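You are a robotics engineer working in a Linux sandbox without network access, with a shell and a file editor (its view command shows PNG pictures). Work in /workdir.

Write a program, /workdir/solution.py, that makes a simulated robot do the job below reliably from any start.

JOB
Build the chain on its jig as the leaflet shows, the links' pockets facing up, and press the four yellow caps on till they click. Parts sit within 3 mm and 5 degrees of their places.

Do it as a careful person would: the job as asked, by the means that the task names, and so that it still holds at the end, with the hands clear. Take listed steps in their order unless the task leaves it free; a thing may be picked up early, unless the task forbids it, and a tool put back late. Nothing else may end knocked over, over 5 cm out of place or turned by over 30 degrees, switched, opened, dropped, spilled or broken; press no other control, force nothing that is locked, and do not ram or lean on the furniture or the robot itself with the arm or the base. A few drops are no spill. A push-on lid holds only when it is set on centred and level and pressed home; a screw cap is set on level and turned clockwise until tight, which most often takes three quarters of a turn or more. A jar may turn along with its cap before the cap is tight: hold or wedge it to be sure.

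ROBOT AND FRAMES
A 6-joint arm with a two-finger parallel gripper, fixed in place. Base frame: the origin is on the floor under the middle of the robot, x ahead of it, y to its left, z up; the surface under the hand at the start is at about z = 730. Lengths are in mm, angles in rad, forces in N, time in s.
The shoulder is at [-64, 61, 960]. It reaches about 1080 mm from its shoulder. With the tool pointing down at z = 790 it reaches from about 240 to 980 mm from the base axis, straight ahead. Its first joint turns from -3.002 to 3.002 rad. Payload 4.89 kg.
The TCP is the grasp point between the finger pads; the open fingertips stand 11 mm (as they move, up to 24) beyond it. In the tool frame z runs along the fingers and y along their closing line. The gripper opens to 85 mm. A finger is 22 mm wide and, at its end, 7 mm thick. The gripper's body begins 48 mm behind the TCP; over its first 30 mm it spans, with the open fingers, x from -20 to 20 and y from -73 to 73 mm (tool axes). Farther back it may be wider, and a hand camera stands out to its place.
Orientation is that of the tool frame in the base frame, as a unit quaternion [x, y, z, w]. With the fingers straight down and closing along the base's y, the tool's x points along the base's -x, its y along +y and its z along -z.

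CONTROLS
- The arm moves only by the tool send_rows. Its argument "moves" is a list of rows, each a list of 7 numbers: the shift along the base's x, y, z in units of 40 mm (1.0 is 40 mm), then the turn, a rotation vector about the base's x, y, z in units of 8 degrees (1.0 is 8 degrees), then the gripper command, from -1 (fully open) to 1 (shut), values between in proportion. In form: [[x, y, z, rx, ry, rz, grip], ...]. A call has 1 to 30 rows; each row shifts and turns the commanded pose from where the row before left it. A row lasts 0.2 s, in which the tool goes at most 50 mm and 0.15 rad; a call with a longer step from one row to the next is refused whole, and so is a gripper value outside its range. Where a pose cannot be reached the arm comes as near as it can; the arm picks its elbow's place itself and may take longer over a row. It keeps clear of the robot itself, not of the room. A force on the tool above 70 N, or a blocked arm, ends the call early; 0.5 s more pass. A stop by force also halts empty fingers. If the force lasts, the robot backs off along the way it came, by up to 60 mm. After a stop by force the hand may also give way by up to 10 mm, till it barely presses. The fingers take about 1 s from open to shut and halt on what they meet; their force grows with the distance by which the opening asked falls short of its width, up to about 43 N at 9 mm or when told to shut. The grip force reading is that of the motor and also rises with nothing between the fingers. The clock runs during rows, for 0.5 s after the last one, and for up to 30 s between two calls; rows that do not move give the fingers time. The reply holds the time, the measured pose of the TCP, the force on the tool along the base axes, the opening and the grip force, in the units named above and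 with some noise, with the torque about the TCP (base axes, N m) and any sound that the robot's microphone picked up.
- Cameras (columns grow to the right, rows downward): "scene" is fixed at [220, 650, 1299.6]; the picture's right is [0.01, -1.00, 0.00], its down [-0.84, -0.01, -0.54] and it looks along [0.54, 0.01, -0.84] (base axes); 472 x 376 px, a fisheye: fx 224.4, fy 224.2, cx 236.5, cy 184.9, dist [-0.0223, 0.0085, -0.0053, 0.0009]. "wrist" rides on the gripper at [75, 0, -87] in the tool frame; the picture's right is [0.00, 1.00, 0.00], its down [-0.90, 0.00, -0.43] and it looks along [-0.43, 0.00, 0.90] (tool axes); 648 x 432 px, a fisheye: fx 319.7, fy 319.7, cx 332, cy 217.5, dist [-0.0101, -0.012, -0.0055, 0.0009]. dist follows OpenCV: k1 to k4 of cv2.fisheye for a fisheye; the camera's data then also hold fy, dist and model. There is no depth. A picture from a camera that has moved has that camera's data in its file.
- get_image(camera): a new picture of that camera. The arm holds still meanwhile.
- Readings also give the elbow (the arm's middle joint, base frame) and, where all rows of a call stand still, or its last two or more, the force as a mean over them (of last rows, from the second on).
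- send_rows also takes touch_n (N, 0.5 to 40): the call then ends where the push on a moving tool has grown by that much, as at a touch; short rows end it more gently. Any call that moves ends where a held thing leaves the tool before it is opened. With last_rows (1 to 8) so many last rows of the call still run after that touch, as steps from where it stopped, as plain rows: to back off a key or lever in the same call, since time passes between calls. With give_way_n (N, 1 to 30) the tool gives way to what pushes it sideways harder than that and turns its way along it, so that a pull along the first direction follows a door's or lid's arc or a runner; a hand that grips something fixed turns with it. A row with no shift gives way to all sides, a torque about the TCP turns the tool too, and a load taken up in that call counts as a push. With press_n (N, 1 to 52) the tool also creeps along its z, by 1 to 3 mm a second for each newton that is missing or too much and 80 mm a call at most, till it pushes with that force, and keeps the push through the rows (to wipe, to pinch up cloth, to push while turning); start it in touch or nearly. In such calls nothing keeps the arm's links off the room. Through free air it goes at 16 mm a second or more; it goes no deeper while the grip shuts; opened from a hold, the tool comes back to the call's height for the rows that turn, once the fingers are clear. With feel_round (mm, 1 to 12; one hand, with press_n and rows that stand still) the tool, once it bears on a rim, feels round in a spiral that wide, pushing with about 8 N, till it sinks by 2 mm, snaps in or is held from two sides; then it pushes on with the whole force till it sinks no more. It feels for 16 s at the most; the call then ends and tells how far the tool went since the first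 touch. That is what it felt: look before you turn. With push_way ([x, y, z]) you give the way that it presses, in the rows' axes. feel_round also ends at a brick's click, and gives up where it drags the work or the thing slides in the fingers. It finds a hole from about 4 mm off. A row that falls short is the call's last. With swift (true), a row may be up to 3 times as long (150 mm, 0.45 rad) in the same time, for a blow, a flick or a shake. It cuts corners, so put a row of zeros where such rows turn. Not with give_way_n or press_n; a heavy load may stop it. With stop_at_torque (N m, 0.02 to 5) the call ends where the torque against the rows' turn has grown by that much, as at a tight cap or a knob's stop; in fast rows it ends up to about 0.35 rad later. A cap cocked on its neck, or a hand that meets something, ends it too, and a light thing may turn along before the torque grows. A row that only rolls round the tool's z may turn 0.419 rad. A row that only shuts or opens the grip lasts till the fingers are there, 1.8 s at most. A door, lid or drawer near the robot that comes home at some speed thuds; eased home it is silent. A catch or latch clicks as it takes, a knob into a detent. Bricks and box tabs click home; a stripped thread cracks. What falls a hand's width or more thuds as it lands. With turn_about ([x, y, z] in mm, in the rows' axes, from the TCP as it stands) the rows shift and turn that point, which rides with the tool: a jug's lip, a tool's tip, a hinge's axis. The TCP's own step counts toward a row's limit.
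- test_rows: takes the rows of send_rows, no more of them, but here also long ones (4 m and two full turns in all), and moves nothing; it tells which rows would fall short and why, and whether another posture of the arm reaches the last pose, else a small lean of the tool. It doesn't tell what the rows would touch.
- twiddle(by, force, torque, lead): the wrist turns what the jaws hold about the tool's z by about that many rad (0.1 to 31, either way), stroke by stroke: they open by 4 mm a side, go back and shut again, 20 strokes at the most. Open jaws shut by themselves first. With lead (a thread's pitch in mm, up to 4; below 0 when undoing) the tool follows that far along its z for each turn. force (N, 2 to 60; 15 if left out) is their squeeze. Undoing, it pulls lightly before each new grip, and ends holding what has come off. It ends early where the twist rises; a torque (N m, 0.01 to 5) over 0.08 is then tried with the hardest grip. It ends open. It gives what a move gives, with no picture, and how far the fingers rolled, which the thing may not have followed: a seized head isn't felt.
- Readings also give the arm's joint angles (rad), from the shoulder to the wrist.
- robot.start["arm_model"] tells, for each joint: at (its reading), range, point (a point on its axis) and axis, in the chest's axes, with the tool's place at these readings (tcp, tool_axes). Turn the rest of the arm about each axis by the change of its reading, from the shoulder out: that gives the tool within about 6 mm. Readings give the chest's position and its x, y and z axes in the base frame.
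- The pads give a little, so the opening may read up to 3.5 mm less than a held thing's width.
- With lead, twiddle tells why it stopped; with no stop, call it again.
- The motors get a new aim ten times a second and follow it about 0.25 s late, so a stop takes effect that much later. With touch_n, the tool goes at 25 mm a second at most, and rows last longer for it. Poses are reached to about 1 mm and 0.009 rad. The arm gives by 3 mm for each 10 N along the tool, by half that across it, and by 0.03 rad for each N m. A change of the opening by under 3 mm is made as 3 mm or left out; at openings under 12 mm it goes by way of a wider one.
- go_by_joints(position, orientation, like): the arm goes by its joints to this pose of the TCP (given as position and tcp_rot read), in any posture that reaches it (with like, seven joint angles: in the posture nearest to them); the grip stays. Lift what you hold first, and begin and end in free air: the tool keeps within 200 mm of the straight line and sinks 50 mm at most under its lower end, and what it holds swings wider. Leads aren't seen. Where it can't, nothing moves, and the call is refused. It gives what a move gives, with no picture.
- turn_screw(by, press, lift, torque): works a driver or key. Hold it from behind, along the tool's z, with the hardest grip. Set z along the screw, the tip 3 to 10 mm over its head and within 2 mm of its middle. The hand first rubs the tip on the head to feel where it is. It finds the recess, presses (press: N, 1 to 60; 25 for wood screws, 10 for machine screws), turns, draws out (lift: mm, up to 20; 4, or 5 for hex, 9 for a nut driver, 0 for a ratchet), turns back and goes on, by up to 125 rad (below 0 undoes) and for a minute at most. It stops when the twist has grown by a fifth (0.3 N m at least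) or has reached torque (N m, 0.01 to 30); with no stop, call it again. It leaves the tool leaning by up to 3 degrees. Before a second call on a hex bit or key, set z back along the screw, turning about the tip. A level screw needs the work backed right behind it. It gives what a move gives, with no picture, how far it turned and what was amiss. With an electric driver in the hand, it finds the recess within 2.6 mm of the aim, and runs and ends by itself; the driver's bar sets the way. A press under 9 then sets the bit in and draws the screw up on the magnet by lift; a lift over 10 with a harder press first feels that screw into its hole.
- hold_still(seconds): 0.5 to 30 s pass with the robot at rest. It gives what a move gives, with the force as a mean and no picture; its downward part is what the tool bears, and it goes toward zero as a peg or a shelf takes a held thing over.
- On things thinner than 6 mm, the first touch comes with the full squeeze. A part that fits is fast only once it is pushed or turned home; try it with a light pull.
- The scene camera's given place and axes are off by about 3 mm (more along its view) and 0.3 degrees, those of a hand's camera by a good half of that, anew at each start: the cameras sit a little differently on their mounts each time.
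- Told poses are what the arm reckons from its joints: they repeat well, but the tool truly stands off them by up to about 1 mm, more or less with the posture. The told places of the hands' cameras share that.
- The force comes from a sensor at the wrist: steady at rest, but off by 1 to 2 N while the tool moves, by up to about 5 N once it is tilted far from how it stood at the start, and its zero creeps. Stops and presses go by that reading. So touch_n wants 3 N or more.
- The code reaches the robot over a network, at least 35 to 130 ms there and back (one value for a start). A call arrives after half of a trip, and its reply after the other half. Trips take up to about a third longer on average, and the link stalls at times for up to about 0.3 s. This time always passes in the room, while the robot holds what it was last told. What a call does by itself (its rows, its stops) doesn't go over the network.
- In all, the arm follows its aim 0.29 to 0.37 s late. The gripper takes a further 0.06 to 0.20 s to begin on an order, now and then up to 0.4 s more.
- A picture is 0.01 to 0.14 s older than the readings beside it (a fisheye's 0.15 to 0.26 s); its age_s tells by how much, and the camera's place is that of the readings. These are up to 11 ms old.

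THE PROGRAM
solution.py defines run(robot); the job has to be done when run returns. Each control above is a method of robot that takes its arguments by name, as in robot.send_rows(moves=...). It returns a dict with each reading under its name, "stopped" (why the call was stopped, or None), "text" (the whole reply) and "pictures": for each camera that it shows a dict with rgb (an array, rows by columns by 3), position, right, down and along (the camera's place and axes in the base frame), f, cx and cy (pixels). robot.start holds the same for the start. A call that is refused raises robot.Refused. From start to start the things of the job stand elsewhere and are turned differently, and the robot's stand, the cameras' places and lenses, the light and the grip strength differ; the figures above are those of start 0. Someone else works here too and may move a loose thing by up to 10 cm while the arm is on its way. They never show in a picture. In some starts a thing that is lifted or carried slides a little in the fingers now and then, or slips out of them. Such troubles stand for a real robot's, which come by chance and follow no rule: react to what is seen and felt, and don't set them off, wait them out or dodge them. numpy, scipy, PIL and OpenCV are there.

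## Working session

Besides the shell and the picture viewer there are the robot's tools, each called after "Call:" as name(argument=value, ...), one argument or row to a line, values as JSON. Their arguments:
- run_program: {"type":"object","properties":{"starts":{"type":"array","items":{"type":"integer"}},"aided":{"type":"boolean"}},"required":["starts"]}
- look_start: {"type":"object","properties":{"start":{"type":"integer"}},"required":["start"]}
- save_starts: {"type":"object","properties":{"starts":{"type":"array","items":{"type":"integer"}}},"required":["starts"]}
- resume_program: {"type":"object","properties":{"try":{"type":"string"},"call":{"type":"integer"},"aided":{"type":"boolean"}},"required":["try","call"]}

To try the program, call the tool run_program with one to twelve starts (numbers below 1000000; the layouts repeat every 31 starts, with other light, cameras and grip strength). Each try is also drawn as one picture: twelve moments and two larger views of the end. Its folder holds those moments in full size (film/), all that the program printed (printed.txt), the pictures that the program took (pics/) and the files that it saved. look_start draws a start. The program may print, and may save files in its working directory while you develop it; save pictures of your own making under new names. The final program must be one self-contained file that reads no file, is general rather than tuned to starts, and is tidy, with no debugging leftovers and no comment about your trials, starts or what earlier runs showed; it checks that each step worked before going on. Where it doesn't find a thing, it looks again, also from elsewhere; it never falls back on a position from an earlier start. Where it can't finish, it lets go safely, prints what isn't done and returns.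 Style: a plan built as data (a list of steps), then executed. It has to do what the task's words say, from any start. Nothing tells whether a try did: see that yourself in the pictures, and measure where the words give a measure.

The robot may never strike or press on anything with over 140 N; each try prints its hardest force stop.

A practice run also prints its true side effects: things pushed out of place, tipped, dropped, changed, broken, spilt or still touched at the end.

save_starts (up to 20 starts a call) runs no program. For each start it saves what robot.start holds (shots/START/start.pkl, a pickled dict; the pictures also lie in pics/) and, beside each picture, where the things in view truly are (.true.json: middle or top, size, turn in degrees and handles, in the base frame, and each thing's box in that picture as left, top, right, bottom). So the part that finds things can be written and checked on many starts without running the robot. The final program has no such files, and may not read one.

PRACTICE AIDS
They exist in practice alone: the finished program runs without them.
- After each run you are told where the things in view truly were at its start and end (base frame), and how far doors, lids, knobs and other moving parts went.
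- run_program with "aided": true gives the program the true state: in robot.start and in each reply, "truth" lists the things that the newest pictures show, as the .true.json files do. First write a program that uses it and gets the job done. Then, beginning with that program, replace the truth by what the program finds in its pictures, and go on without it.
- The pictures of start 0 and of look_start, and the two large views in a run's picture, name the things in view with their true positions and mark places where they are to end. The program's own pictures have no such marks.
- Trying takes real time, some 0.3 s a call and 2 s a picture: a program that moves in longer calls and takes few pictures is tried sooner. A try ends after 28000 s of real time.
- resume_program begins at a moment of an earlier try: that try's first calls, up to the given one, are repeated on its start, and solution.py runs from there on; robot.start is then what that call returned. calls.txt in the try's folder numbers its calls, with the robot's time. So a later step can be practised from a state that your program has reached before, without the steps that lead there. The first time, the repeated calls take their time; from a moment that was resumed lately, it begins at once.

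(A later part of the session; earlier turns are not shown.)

View /workdir/pics/a.png

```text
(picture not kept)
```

```bash
cd /workdir && cat src/2_vision.py src/3_find.py
```

```text
# ---------------------------------------------------------------------------------------------
# Pictures
# ---------------------------------------------------------------------------------------------

class View:
    """A picture of the hand camera. `mount` is the camera's pose on the tool, `white` its colour cast."""

    def __init__(self, picture, position, hand, mount=CAMERA, white=(0.0, 0.0)):
        self.image = cv2.GaussianBlur(np.asarray(picture["rgb"], np.float32), (0, 0), 0.6)
        self.focal = np.array([picture["f"], picture.get("fy", picture["f"])], float)
        self.middle = np.array([picture["cx"], picture["cy"]], float)
        self.dist = np.array(picture.get("dist", [0.0] * 4), float)
        axes = axes_from(picture["along"], np.array(picture["right"], float))
        self.tool = Pose(axes @ CAMERA.R.T, np.array(position, float))
        self.camera = self.tool * mount
        logs = np.log(self.image + 6.0)
        self.redness = a = logs[..., 0] - logs[..., 1] - np.float32(white[0])
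        self.warmth = b = logs[..., 1] - logs[..., 2] - np.float32(white[1])
        self.masks = {"blue": (b < -0.34) & (a < -0.1), "red": (a > 0.65) & (b < 0.5),
                      "yellow": (b > 0.4) & (a > 0.05) & (a + b > 0.64) & (a < 0.65)}
        self.light = self.image.mean(2)
        self.clear = self._unobstructed(hand)

    def _unobstructed(self, hand):
        """The pixels inside the lens's circle that the hand's boxes don't cover."""
        rows, cols = np.indices(self.light.shape)
        off_axis = np.hypot((cols - self.middle[0]) / self.focal[0], (rows - self.middle[1]) / self.focal[1])
        clear = (off_axis < 0.98).astype(np.uint8)
        for piece in hand:
            cv2.fillConvexPoly(clear, self.hull((self.tool * piece.pose)(grid(-piece.half, piece.half, 12.0))), 0)
        return cv2.erode(clear, np.ones((5, 5), np.uint8), borderValue=0)

    def hull(self, points):
        return cv2.convexHull(np.round(self.project(points)).astype(np.int32))

    def _bend(self, off_axis):
        return 1 + np.polyval(np.r_[self.dist[::-1], 0], off_axis ** 2)

    def project(self, points):
        q = self.camera.local(points)
        radius = np.hypot(q[..., 0], q[..., 1]) + 1e-9
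        off_axis = np.minimum(np.arctan2(radius, q[..., 2]), 1.6)
        return q[..., :2] * (off_axis * self._bend(off_axis) / radius)[..., None] * self.focal + self.middle

    def sample(self, layer, pixels, mode=cv2.INTER_LINEAR):
        pixels = np.asarray(pixels, np.float32)
        flat = pixels.reshape(-1, pixels.shape[-2] if pixels.ndim > 1 else 1, 2)
        return cv2.remap(layer, flat, None, mode).reshape(pixels.shape[:-1] + layer.shape[2:])

    def at(self, layer, points):
        return self.sample(layer, self.project(points), cv2.INTER_NEAREST)

    def colour_mask(self, colour, without=()):
        mask = self.masks[colour].astype(np.uint8) & self.clear
        for part in without:
            cv2.fillConvexPoly(mask, self.hull(part.pose(part.shape.corners * (1 + 1.5 / part.shape.half))), 0)
        return mask


# ---------------------------------------------------------------------------------------------
# Fitting a part's outlines to the edges in pictures
# ---------------------------------------------------------------------------------------------

def silhouettes(shape, eye):
    """For each convex piece of a shape seen from eye: its outline's corners, and their 2-D places."""
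    axes = axes_from(-eye, X)

    def flatten(points):
        q = (points - eye) @ axes
        return q[:, :2] / q[:, 2:] * np.linalg.norm(eye)

    def hull(solid):
        return solid[cv2.convexHull(flatten(solid).astype(np.float32), returnPoints=False)[:, 0]]

    return [hull(solid) for solid in shape.solids], flatten


def depth_inside(polygon, points):
    """How far 2-D points lie inside a convex, counter-clockwise polygon."""
    along = unit(np.roll(polygon, -1, 0) - polygon)
    offset = points[:, None] - polygon
    return (along[:, 0] * offset[..., 1] - along[:, 1] * offset[..., 0]).min(1)


def outlines(shape, eye, spacing=2.0):
    """Visible outline points in the part's frame, each with a direction out of its outline and
    whether its inside is a dark hole."""
    hulls, flatten = silhouettes(shape, eye)
    flat = [flatten(hull) for hull in hulls]
    pieces = []
    for i, hull in enumerate(hulls):
        closed = np.r_[hull, hull[:1]]
        run = np.r_[0, np.cumsum(np.linalg.norm(np.diff(flatten(closed), axis=0), axis=1))]
        where = np.arange(spacing / 2, run[-1], spacing)
        p = np.stack([np.interp(where, run, c) for c in closed.T], 1)
        normal = unit(np.cross(np.diff(closed, axis=0)[np.searchsorted(run, where) - 1], p - eye))
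        for j, other in enumerate(flat):
            if j != i:
                free = depth_inside(other, flatten(p)) < -0.3 if len(p) else []
                p, normal = p[free], normal[free]
        pieces.append((p, normal, np.zeros(len(p), bool)))
    for mark in shape.marks:
        if mark.facing * unit(eye - mark.points.mean(0))[2] < 0.2:
            continue
        p = mark.points
        normal = unit(np.cross(np.roll(p, -1, 0) - np.roll(p, 1, 0), p - eye)) * -mark.facing
        keep = depth_inside(flat[mark.solid], flatten(p)) > 1.2
        for other in flat[mark.solid + 1:] if mark.facing > 0 else []:
            keep &= depth_inside(other, flatten(p)) < -0.3
        pieces.append((p[keep], normal[keep], np.full(keep.sum(), mark.dark)))
    return [np.concatenate(column) for column in zip(*pieces)]


def find_edges(view, points, outward, dark, reach, hue_weight):
    """Search across an outline for edges. Gives each edge's normal, offset and contrast; the
    contrast is NaN where the outline can't be seen."""
    pixels = view.project(points)
    normals = unit(view.project(points + 0.2 * outward) - pixels)
    steps = np.arange(-reach - 1.5, reach + 1.51, 0.5)
    lines = pixels[:, None] + steps[:, None] * normals[:, None]
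    profile = view.sample(view.image, lines, cv2.INTER_CUBIC)
    clear = view.sample(view.clear, lines, cv2.INTER_NEAREST) > 0
    change = profile[:, 4:] - profile[:, :-4]
    grey = change.mean(2)
    slope = np.sqrt(grey ** 2 + hue_weight * ((change - grey[..., None]) ** 2).sum(2))
    slope = np.where(dark[:, None], np.maximum(grey, 0), slope) * clear[:, 2:-2]
    contrast = slope / (0.5 * (profile[:, 4:] + profile[:, :-4]).mean(2) + 25.0)
    peak = (slope[:, 1:-1] >= slope[:, :-2]) & (slope[:, 1:-1] > slope[:, 2:]) & clear[:, 2:-4] & clear[:, 4:-2]
    merit = np.sqrt(contrast[:, 1:-1]) * peak * np.exp(-0.5 * (steps[3:-3] / reach) ** 2)
    i, k = np.arange(len(points)), merit.argmax(1) + 1
    before, top, after = slope[i, k - 1], slope[i, k], slope[i, k + 1]
    offset = steps[k + 2] + np.clip(0.25 * (before - after) / np.minimum(before - 2 * top + after, -1e-6), -0.25, 0.25)
    strength = np.where(clear[:, len(steps) // 2], contrast[i, k] * (merit[i, k - 1] > 0), np.nan)
    return normals, offset, strength


def trust(strength):
    return np.clip((np.nan_to_num(strength) - 0.035) / 0.1, 0, 1)


def edges_of(shape, pose, view, reach):
    """A part's outline points, and the edges that a view shows near them."""
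    points, outward, dark = outlines(shape, pose.local(view.camera.t))
    hue_weight = 6.0 if shape is PIN else 1.5  # the shine on steel makes false edges, but only grey ones
    return points, *find_edges(view, pose(points), outward @ pose.R.T, dark, reach, hue_weight)


def settle(shape, place, slack, views, reaches):
    """The step for which the outlines at place(step, view) lie on the views' edges. `slack` is how
    large the step is expected to be, in sets of three shifts (mm) and three turns (degrees)."""
    units = np.tile([1.0] * 3 + [np.radians(1)] * 3, len(slack) // 6)
    slack = np.maximum(slack, 1e-3) * units
    step, probes = np.zeros(len(slack)), np.diag(0.1 * units)
    for reach in reaches:
        rows, misses, weights = [], [], []
        for view in views:
            pose = place(step, view)
            points, normals, offset, strength = edges_of(shape, pose, view, reach)
            pixels = view.project(np.array([place(step + probe, view)(points) for probe in probes]))
            rows.append(((pixels - view.project(pose(points))) * normals).sum(2).T / probes.diagonal())
            misses.append(offset)
            weights.append(trust(strength))
        rows, misses, weights = np.concatenate(rows), np.concatenate(misses), np.concatenate(weights)
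        change, noise = np.zeros(len(slack)), max(0.35 * reach, 0.6)
        for _ in range(4):
            w = weights / (1 + ((misses - rows @ change) / noise) ** 2) / (2 * noise) ** 2
            normal = rows.T @ (rows * w[:, None]) + np.diag(slack ** -2.0)
            change = np.linalg.solve(normal, rows.T @ (w * misses) - step / slack ** 2)
        step = step + change
    return step


def refine(shape, pose, views, slack, reaches):
    """Move a pose till the part's outlines lie on the views' edges; `slack` is in the part's axes."""
    slack = np.array(slack, float) * [1, 1, 1, 1, 1, not shape.round]
    return pose.nudged(settle(shape, lambda step, view: pose.nudged(step), slack, views, reaches))


def hits(part, views):
    """The part's visible outline points, and for each, from 0 to 1, how well it lies on an edge."""
    edges = [edges_of(part.shape, part.pose, view, 2.0) for view in views]
    points, _, offset, strength = map(np.concatenate, zip(*edges))
    seen = ~np.isnan(strength)
    return points[seen], (trust(strength) * np.exp(-0.5 * (offset / 0.9) ** 2))[seen]


def merit(part, views):
    """How much speaks for a fit: each outline point on an edge counts for it, each other against it."""
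    return (hits(part, views)[1] - 0.35).sum()


def support(part, views):
    """The share of the outlines that lies on edges. A pin needs both its head and its shaft, whose
    edges are fainter."""
    points, found = hits(part, views)
    head = np.hypot(points[:, 0], points[:, 1]) > 5
    pieces = [found[head], 1.15 * found[~head]] if part.shape is PIN else [found]
    return min(piece.sum() / max(len(piece), 15) for piece in pieces)


def agreement(part, view):
    """Like support, but without the sides of a pin's shaft, which look the same wherever it has slid."""
    points, found = hits(part, [view])
    shaft = (part.shape is PIN) & (np.hypot(points[:, 0], points[:, 1]) < 5) & (points[:, 2] < 31)
    return found[~shaft].sum() / max((~shaft).sum(), 15)


def tint(part, views, others=()):
    """The share of the part's place in the pictures that has its colour, not owed to other parts."""
    coloured = seen = 0
    for view in views:
        outline = view.hull(part.pose(0.9 * part.shape.corners))
        place = cv2.fillConvexPoly(np.zeros_like(view.clear), outline, 1) & view.clear
        coloured += (place & view.colour_mask(part.shape.colour, others)).sum()
        seen += place.sum()
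    return coloured / max(seen, 20)


def shown(part, views, others=()):
    return support(part, views) > 0.45 and (part.shape is PIN or tint(part, views, others) > 0.3)


# ---------------------------------------------------------------------------------------------
# Finding the jig and the loose parts
# ---------------------------------------------------------------------------------------------

ANY_WAY = (5, 5, 5, 10, 10, 10)  # the slack of a fit that no floor holds


def sheet_of_points(lo, hi, step):
    x, y = np.meshgrid(np.arange(lo[0], hi[0] + 0.01, step), np.arange(lo[1], hi[1] + 0.01, step))
    return np.stack([x, y, np.zeros_like(x)], -1)


def floor_under(points, floors=FLOORS):
    """The height of the topmost floor under points, all in the jig's frame."""
    height = np.full(np.shape(points)[:-1], TABLE)
    for floor in floors:
        inside = (abs(floor.pose.local(points))[..., :2] <= floor.half[:2]).all(-1)
        height = np.maximum(height, np.where(inside, floor.pose.t[2] + floor.half[2], TABLE))
    return height


@dataclass
class Ground:
    """What loose parts can lie on: the jig's pose, and floors in its frame."""
    jig: Pose
    floors: list

    def under(self, points):
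        return self.jig.t[2] + floor_under(self.jig.local(points), self.floors)


def off_the_leaflet(points):
    return (abs(points[..., 0]) > LEAFLET.half[0]) | (points[..., 1] < LEAFLET_FOOT)


def find_jig(view):
    """The jig is a grey bar near one edge of the wooden board. Gives its pose, or None."""
    template = (floor_under(sheet_of_points((-175, -100), (175, 100), 5.0)) == BOARD).astype(np.float32)
    points = sheet_of_points((-700, -700), (700, 700), 5.0)
    wood = np.clip(view.warmth / 0.2, 0, 1) * view.clear
    grain = (np.indices(points.shape[:2]).sum(0) % 2).astype(np.float32) / 3  # keeps blank areas from matching
    matches = []
    for yaw in range(0, 360, 5):
        frame = Pose(turn(Z, yaw), np.r_[view.camera.t[:2], TABLE_Z - TABLE])
        scores = cv2.matchTemplate(view.at(wood, frame(points)) + grain, template, cv2.TM_CCOEFF_NORMED)
        _, score, _, (col, row) = cv2.minMaxLoc(scores)
        matches.append((score, frame * at(*(points[row, col] + (175, 100, 0)))))
    matches.sort(key=lambda match: -match[0])
    poses = [refine(JIG, pose, [view], (8, 8, 0, 0, 0, 4), (10, 8, 6, 4, 2)) for _, pose in matches[:6]]
    pose = max(poses, key=lambda pose: support(Part(JIG, pose), [view]))
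    if support(Part(JIG, pose), [view]) < 0.65 or not view.at(view.clear, pose(JIG.corners)).all():
        return None
    beside = sheet_of_points((-200, 80), (200, 160), 10.0)
    return max((pose, pose * turned(Z, 180)), key=lambda pose: view.at(wood, pose(beside)).mean())


def calibrate(jig, views):
    """Fit the jig's pose and the camera's mount to views from several sides; the jig's grey gives
    the colour cast."""
    def place(step, view):
        return view.camera * view.camera.nudged(step[6:]).inverse() * jig.nudged(step[:6])

    step = settle(JIG, place, (4, 4, 0.3, 0, 0, 1) + (2, 2, 2, 0.2, 0.2, 0.2), views, (10, 6, 4, 3, 2, 2))
    top = jig(sheet_of_points((-130, 15), (130, 28), 4.0))
    casts = [view.at(np.dstack([view.redness, view.warmth]), top)[view.at(view.clear, top) > 0] for view in views]
    return jig.nudged(step[:6]), CAMERA.nudged(step[6:]), np.median(np.concatenate(casts), 0)


def resting(shape, up, yaw, place, ground):
    """The pose of a part that rests over `place`, on its middle or both ends, with `up` pointing up."""
    R = turn(Z, yaw) @ axes_from(up, X if abs(up[0]) < 0.5 else Z).T
    floor = max(ground.under(place), ground.under(place + np.outer((-0.7, 0.7), shape.half[0] * R[:, 0])).min())
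    return Pose(R, np.r_[place[:2], floor - (shape.corners @ R.T)[:, 2].min()])


def rest_of(shape, pose):
    """The resting direction that a part is nearest to, its quarter turns from right, and its tilt."""
    up = standard(shape, pose).R[2]
    direction, turns = min(shape.rests, key=lambda rest: angle(rest[0], up))
    return direction, turns, angle(direction, up)


def standard(shape, pose):
    """Of the poses that look alike, the one whose z, or else x or y, points upwards."""
    if shape.round:
        up = -pose.up if shape is ROLLER and pose.up[2] < 0 else pose.up
        return Pose(axes_from(up, Z if abs(up[2]) < 0.99 else X), pose.t)
    return pose * turned(Z, 180) if pose.R[2, 0] + pose.R[2, 1] < 0 else pose


def sunk(part, ground):
    """How far a part would be in the floor. Only a pin's head may be, in a socket."""
    points = part.pose(0.8 * part.shape.solids[-1])
    depth = (ground.under(points) - points[:, 2]).max()
    if part.shape is PIN:
        head = part.pose(PIN.solids[0])
        x, y, _ = ground.jig.local(head.mean(0))
        if np.hypot(np.subtract(SOCKETS, x), y).min() > 9:
            depth = max(depth, ground.under(head.mean(0)) - head[:, 2].min())
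    return max(depth, 0.0)


def plausible(part, views, ground, others=()):
    return sunk(part, ground) < 2 and shown(part, views, others)


def lay(shape, up, yaw, place, views, ground, reaches):
    """Fit a part that rests on the floor with its direction `up` pointing up."""
    upright = abs(np.round(up))
    slack = np.r_[6 * (1 - upright), 15 * upright]
    return Part(shape, refine(shape, resting(shape, up, yaw, place, ground), views, slack, reaches))


def best_fit(flat, leaning, views, ground, others=()):
    """The best of several fits, or None. A part is taken to lie flat unless leaning fits clearly better."""
    fits = [(merit(part, views) * bonus, part) for parts, bonus in ((flat, 1.15), (leaning, 1.0)) for part in parts
            if plausible(part, views, ground, others)]
    if not fits:
        return None
    part = max(fits, key=lambda fit: fit[0])[1]
    return Part(part.shape, standard(part.shape, part.pose))


def fit_part(shapes, place, yaw, views, ground, others=()):
    """The coloured part that best explains the pictures round a place, or None."""
    flat, leaning = [], []
    for shape in shapes:
        for up, _ in shape.rests:
            if shape.round:
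                yaws = [0] if abs(up[2]) > 0.9 else range(0, 180 if shape is ROLLER else 360, 45)
            else:
                yaws = range(0, 360, 15) if up[0] else [yaw, yaw + 180] if up[1] else [yaw]
            flat += [lay(shape, up, y, place, views, ground, (8, 4, 2)) for y in yaws]
        if shape is ROLLER:
            leaning += [Part(shape, Pose(turn(heading(y), 35), place)) for y in range(0, 360, 60)]
        elif not shape.round:
            leaning += [Part(shape, Pose(turn(Z, yaw) @ turn(axis, 14), place)) for axis in (X, -X, Y, -Y)]
    flat.sort(key=lambda part: -merit(part, views))
    leaning = [Part(part.shape, refine(part.shape, part.pose, views, ANY_WAY, (8, 5, 3, 2)))
               for part in leaning + flat[:2]]
    return best_fit(flat, leaning, views, ground, others)


def peak_of(votes, kernel, allowed):
    """The greatest mean of the votes under a kernel, and its column and row."""
    means = cv2.filter2D(votes, -1, kernel / kernel.sum(), borderType=cv2.BORDER_CONSTANT)
    return cv2.minMaxLoc(allowed * means)[1::2]


def find_parts(colour, views, ground, lo, hi, known=()):
    """The parts of a colour in a stretch of the jig's frame, but for those that are known. The views
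    vote for places at the height of a lying part, and at that of the top of a standing link."""
    step, shapes = 2.0, [shape for shape in (BLUE_LINK, RED_LINK, ROLLER, CAP) if shape.colour == colour]
    floor = sheet_of_points(lo, hi, step)
    floor[..., 2] = cv2.GaussianBlur(floor_under(floor, ground.floors), (0, 0), 3)
    patch = sheet_of_points((-60, -60), (60, 60), step) @ ground.jig.R.T
    spot = {0: np.exp(-0.5 * (patch ** 2).sum(-1) / 6.0 ** 2)}
    bars = {yaw: np.exp(-((patch @ turn(Z, yaw) / shapes[0].half) ** 4).sum(-1)) for yaw in range(0, 180, 10)}
    found = []
    for height, kernels, least in [(8, spot, 0.1)] if shapes[0].round else [(8, bars, 0.1), (100, spot, 0.2)]:
        untried, points = off_the_leaflet(floor), ground.jig(floor + height * Z)
        pixels = [view.project(points) for view in views]
        voters = np.maximum(sum(view.sample(view.clear, p, cv2.INTER_NEAREST) for view, p in zip(views, pixels)), 1)
        for _ in range(12):
            others = [part for part in [*known, *found] if part.shape.colour == colour]
            votes = sum(view.sample(view.colour_mask(colour, others), p, cv2.INTER_NEAREST)
                        for view, p in zip(views, pixels))
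            votes = np.float32(untried * (votes / voters) ** 2)
            peaks = {yaw: peak_of(votes, kernel, untried) for yaw, kernel in kernels.items()}
            yaw = max(peaks, key=peaks.get)
            strength, (col, row) = peaks[yaw]
            if strength < least:
                break
            untried &= np.linalg.norm(points - points[row, col], axis=-1) > 1.3 * shapes[0].half[1]
            if part := fit_part(shapes, points[row, col], yaw, views, ground, others):
                found.append(part)
    return found


def find_hanging(shape, place, height, views):
    """A part that has caught on the pins, up to a height over its place, or None."""
    level = [place.moved(lift * Z) for lift in np.arange(8, height + 8, 10)]
    tilted = [place * at(x, 0, height - shape.half[2]) * turned(heading(way), tilt) * at(z=shape.half[2])
              for way, tilt, x in product(range(0, 360, 45), (12, 24, 36), (0, -4, 4))]
    fits = [Part(shape, refine(shape, pose, views, ANY_WAY, (12, 8, 5, 3, 2))) for pose in level + tilted]
    fits = [part for part in fits if part.pose.t[2] > place.t[2] + 1.5 and shown(part, views)]
    return max(fits, key=lambda part: merit(part, views), default=None)


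def best_pin(guesses, views, ground):
    pins = [Part(PIN, refine(PIN, guess, views, (3, 3, 3, 5, 5, 0), (3, 2, 2))) for guess in guesses]
    return max(pins, key=lambda pin: (sunk(pin, ground) < 2, merit(pin, views)))


def fit_pin(pose, views, ground):
    """The pin near a pose, or None. A lying one is tried from all round, with the head at either end."""
    pin, poses = best_pin([pose], views, ground), [pose]
    if pose.up[2] < 0.9:
        starts = product((0, -4, 4, 8), (0, -3, 3), (0, -6, 6), (0, 180))
        pin = best_pin([pose.nudged([x, y, z, np.radians(end), 0, 0]) for x, y, z, end in starts], views, ground)
        across = [(x, y, 0, 0, 0, 0) for x, y in product((0, -2, 2), (0, -1.5, 1.5))]
        along = [(0, 0, 3 * z, 0.07 * swing, 0.07 * tilt, 0) for z, swing, tilt in product((0, -1, 1), repeat=3)]
        for steps in (across, along) * 2:
            pin = best_pin(map(pin.pose.nudged, steps), views, ground)
        poses = [pin.pose * at(0, y, z) for y, z in product((0, -2, 2), (0, -3, 3))]
    flat = [lay(PIN, rest_of(PIN, pose)[0], bearing(pose.up), pose.t, views, ground, (3, 2)) for pose in poses]
    return best_fit(flat, [pin], views, ground)


def edge_field(view, points):
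    """A plan view of the edges of uncoloured things, as unit vectors at twice their angle, so that
    the sign of the contrast doesn't matter. A third layer tells where the view is clear."""
    pixels = view.project(points)
    logs = np.log(view.sample(view.image, pixels) + 25)
    dx, dy = (cv2.Sobel(logs, -1, *order) for order in ((1, 0), (0, 1)))
    coloured = cv2.dilate(np.uint8(sum(view.masks.values())), np.ones((5, 5)))
    clear, coloured = (view.sample(layer, pixels, cv2.INTER_NEAREST) > 0 for layer in (view.clear, coloured))
    edges = (cv2.Canny(np.int16(1000 * dx), np.int16(1000 * dy), 150, 300, L2gradient=True) > 0) & clear & ~coloured
    return np.dstack([unit(np.dstack([(dx ** 2 - dy ** 2).sum(2), 2 * (dx * dy).sum(2)])) * edges[..., None], clear])


def pin_matches(field, step, R):
    """How well a pin's outline fits each place of an edge field. Lines that run on beyond the pin's
    ends count against it."""
    points, outward, _ = outlines(PIN, 1000 * R[2], 1.0)
    weights = np.where(abs(outward[:, 2]) > 0.7, 2.0, 1.0)
    if R[2, 2] < 0.5:
        beyond = np.array([(0, y, z) for y in (-3.5, 3.5) for z in np.r_[-60:-36, 37:61]])
        points, outward = np.r_[points, beyond], np.r_[outward, 0 * beyond + Y]
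        weights = np.r_[weights, [-1] * len(beyond)]
    margin = int(64 / step)
    (col, row), (x, y) = np.round(R[:2] @ points.T / step).astype(int) + margin, R[:2] @ outward.T
    template = np.zeros((2 * margin + 1, 2 * margin + 1, 2), np.float32)
    np.add.at(template, (row, col), unit(np.c_[x ** 2 - y ** 2, 2 * x * y]) * weights[:, None])
    return cv2.matchTemplate(cv2.copyMakeBorder(field, *[margin] * 4, cv2.BORDER_CONSTANT), template, cv2.TM_CCORR)


def pin_guesses(views, ground, lo, hi):
    """Poses in which a pin may stand or lie, the best first. Steel has no colour of its own, so
    outlines are matched."""
    step, pins = 1.5, []
    points = sheet_of_points(lo, hi, step)
    points[..., 2] = cv2.GaussianBlur(floor_under(points, ground.floors + TRAYS), (0, 0), 6) + 5.5
    votes = sum(edge_field(view, ground.jig(points)) for view in views) * off_the_leaflet(points)[..., None]
    field = cv2.GaussianBlur(np.float32(votes[..., :2] / np.maximum(votes[..., 2:], 2)), (0, 0), 0.7)
    lying = [turn(Z, yaw) @ axes_from(PIN_LYING, Z).T for yaw in range(0, 360, 9)]
    for turns, lift in (([np.eye(3)], PIN.half[2] - 5.5), (lying, 0.0)):
        scores = np.array([pin_matches(field, step, R) for R in turns])
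        best = scores.max(0)
        for _ in range(40):
            col, row = cv2.minMaxLoc(best)[3]
            guess = Pose(turns[scores[:, row, col].argmax()], points[row, col] + lift * Z)
            pins.append(best_pin([ground.jig * guess], views, ground))
            cv2.circle(best, (col, row), 4, 0, -1)
    for pin in sorted(pins, key=lambda pin: -np.append(hits(pin, views)[1], [0] * 15).mean()):
        yield pin.pose


def find_pins(views, ground, lo, hi, known, likely, count):
    """Pins other than the known ones: at the likely poses, and if these give fewer than `count`,
    all over a stretch of the jig's frame."""
    pins, axis = [], np.linspace(-30 * Z, 30 * Z, 21)

    def new(pose):
        lines = [other.pose(axis) for other in [*known, *pins] if other.shape is PIN]
        return all(np.linalg.norm(line[:, None] - pose(axis), axis=-1).min() > 7 for line in lines)

    for guesses in (likely, pin_guesses(views, ground, lo, hi)):
        for guess in islice(filter(new, guesses), count + 4):
            if (pin := fit_pin(guess, views, ground)) and new(pin.pose):
                pins.append(pin)
        if len(pins) >= count:
            break
    return sorted(pins, key=lambda pin: -support(pin, views))
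```

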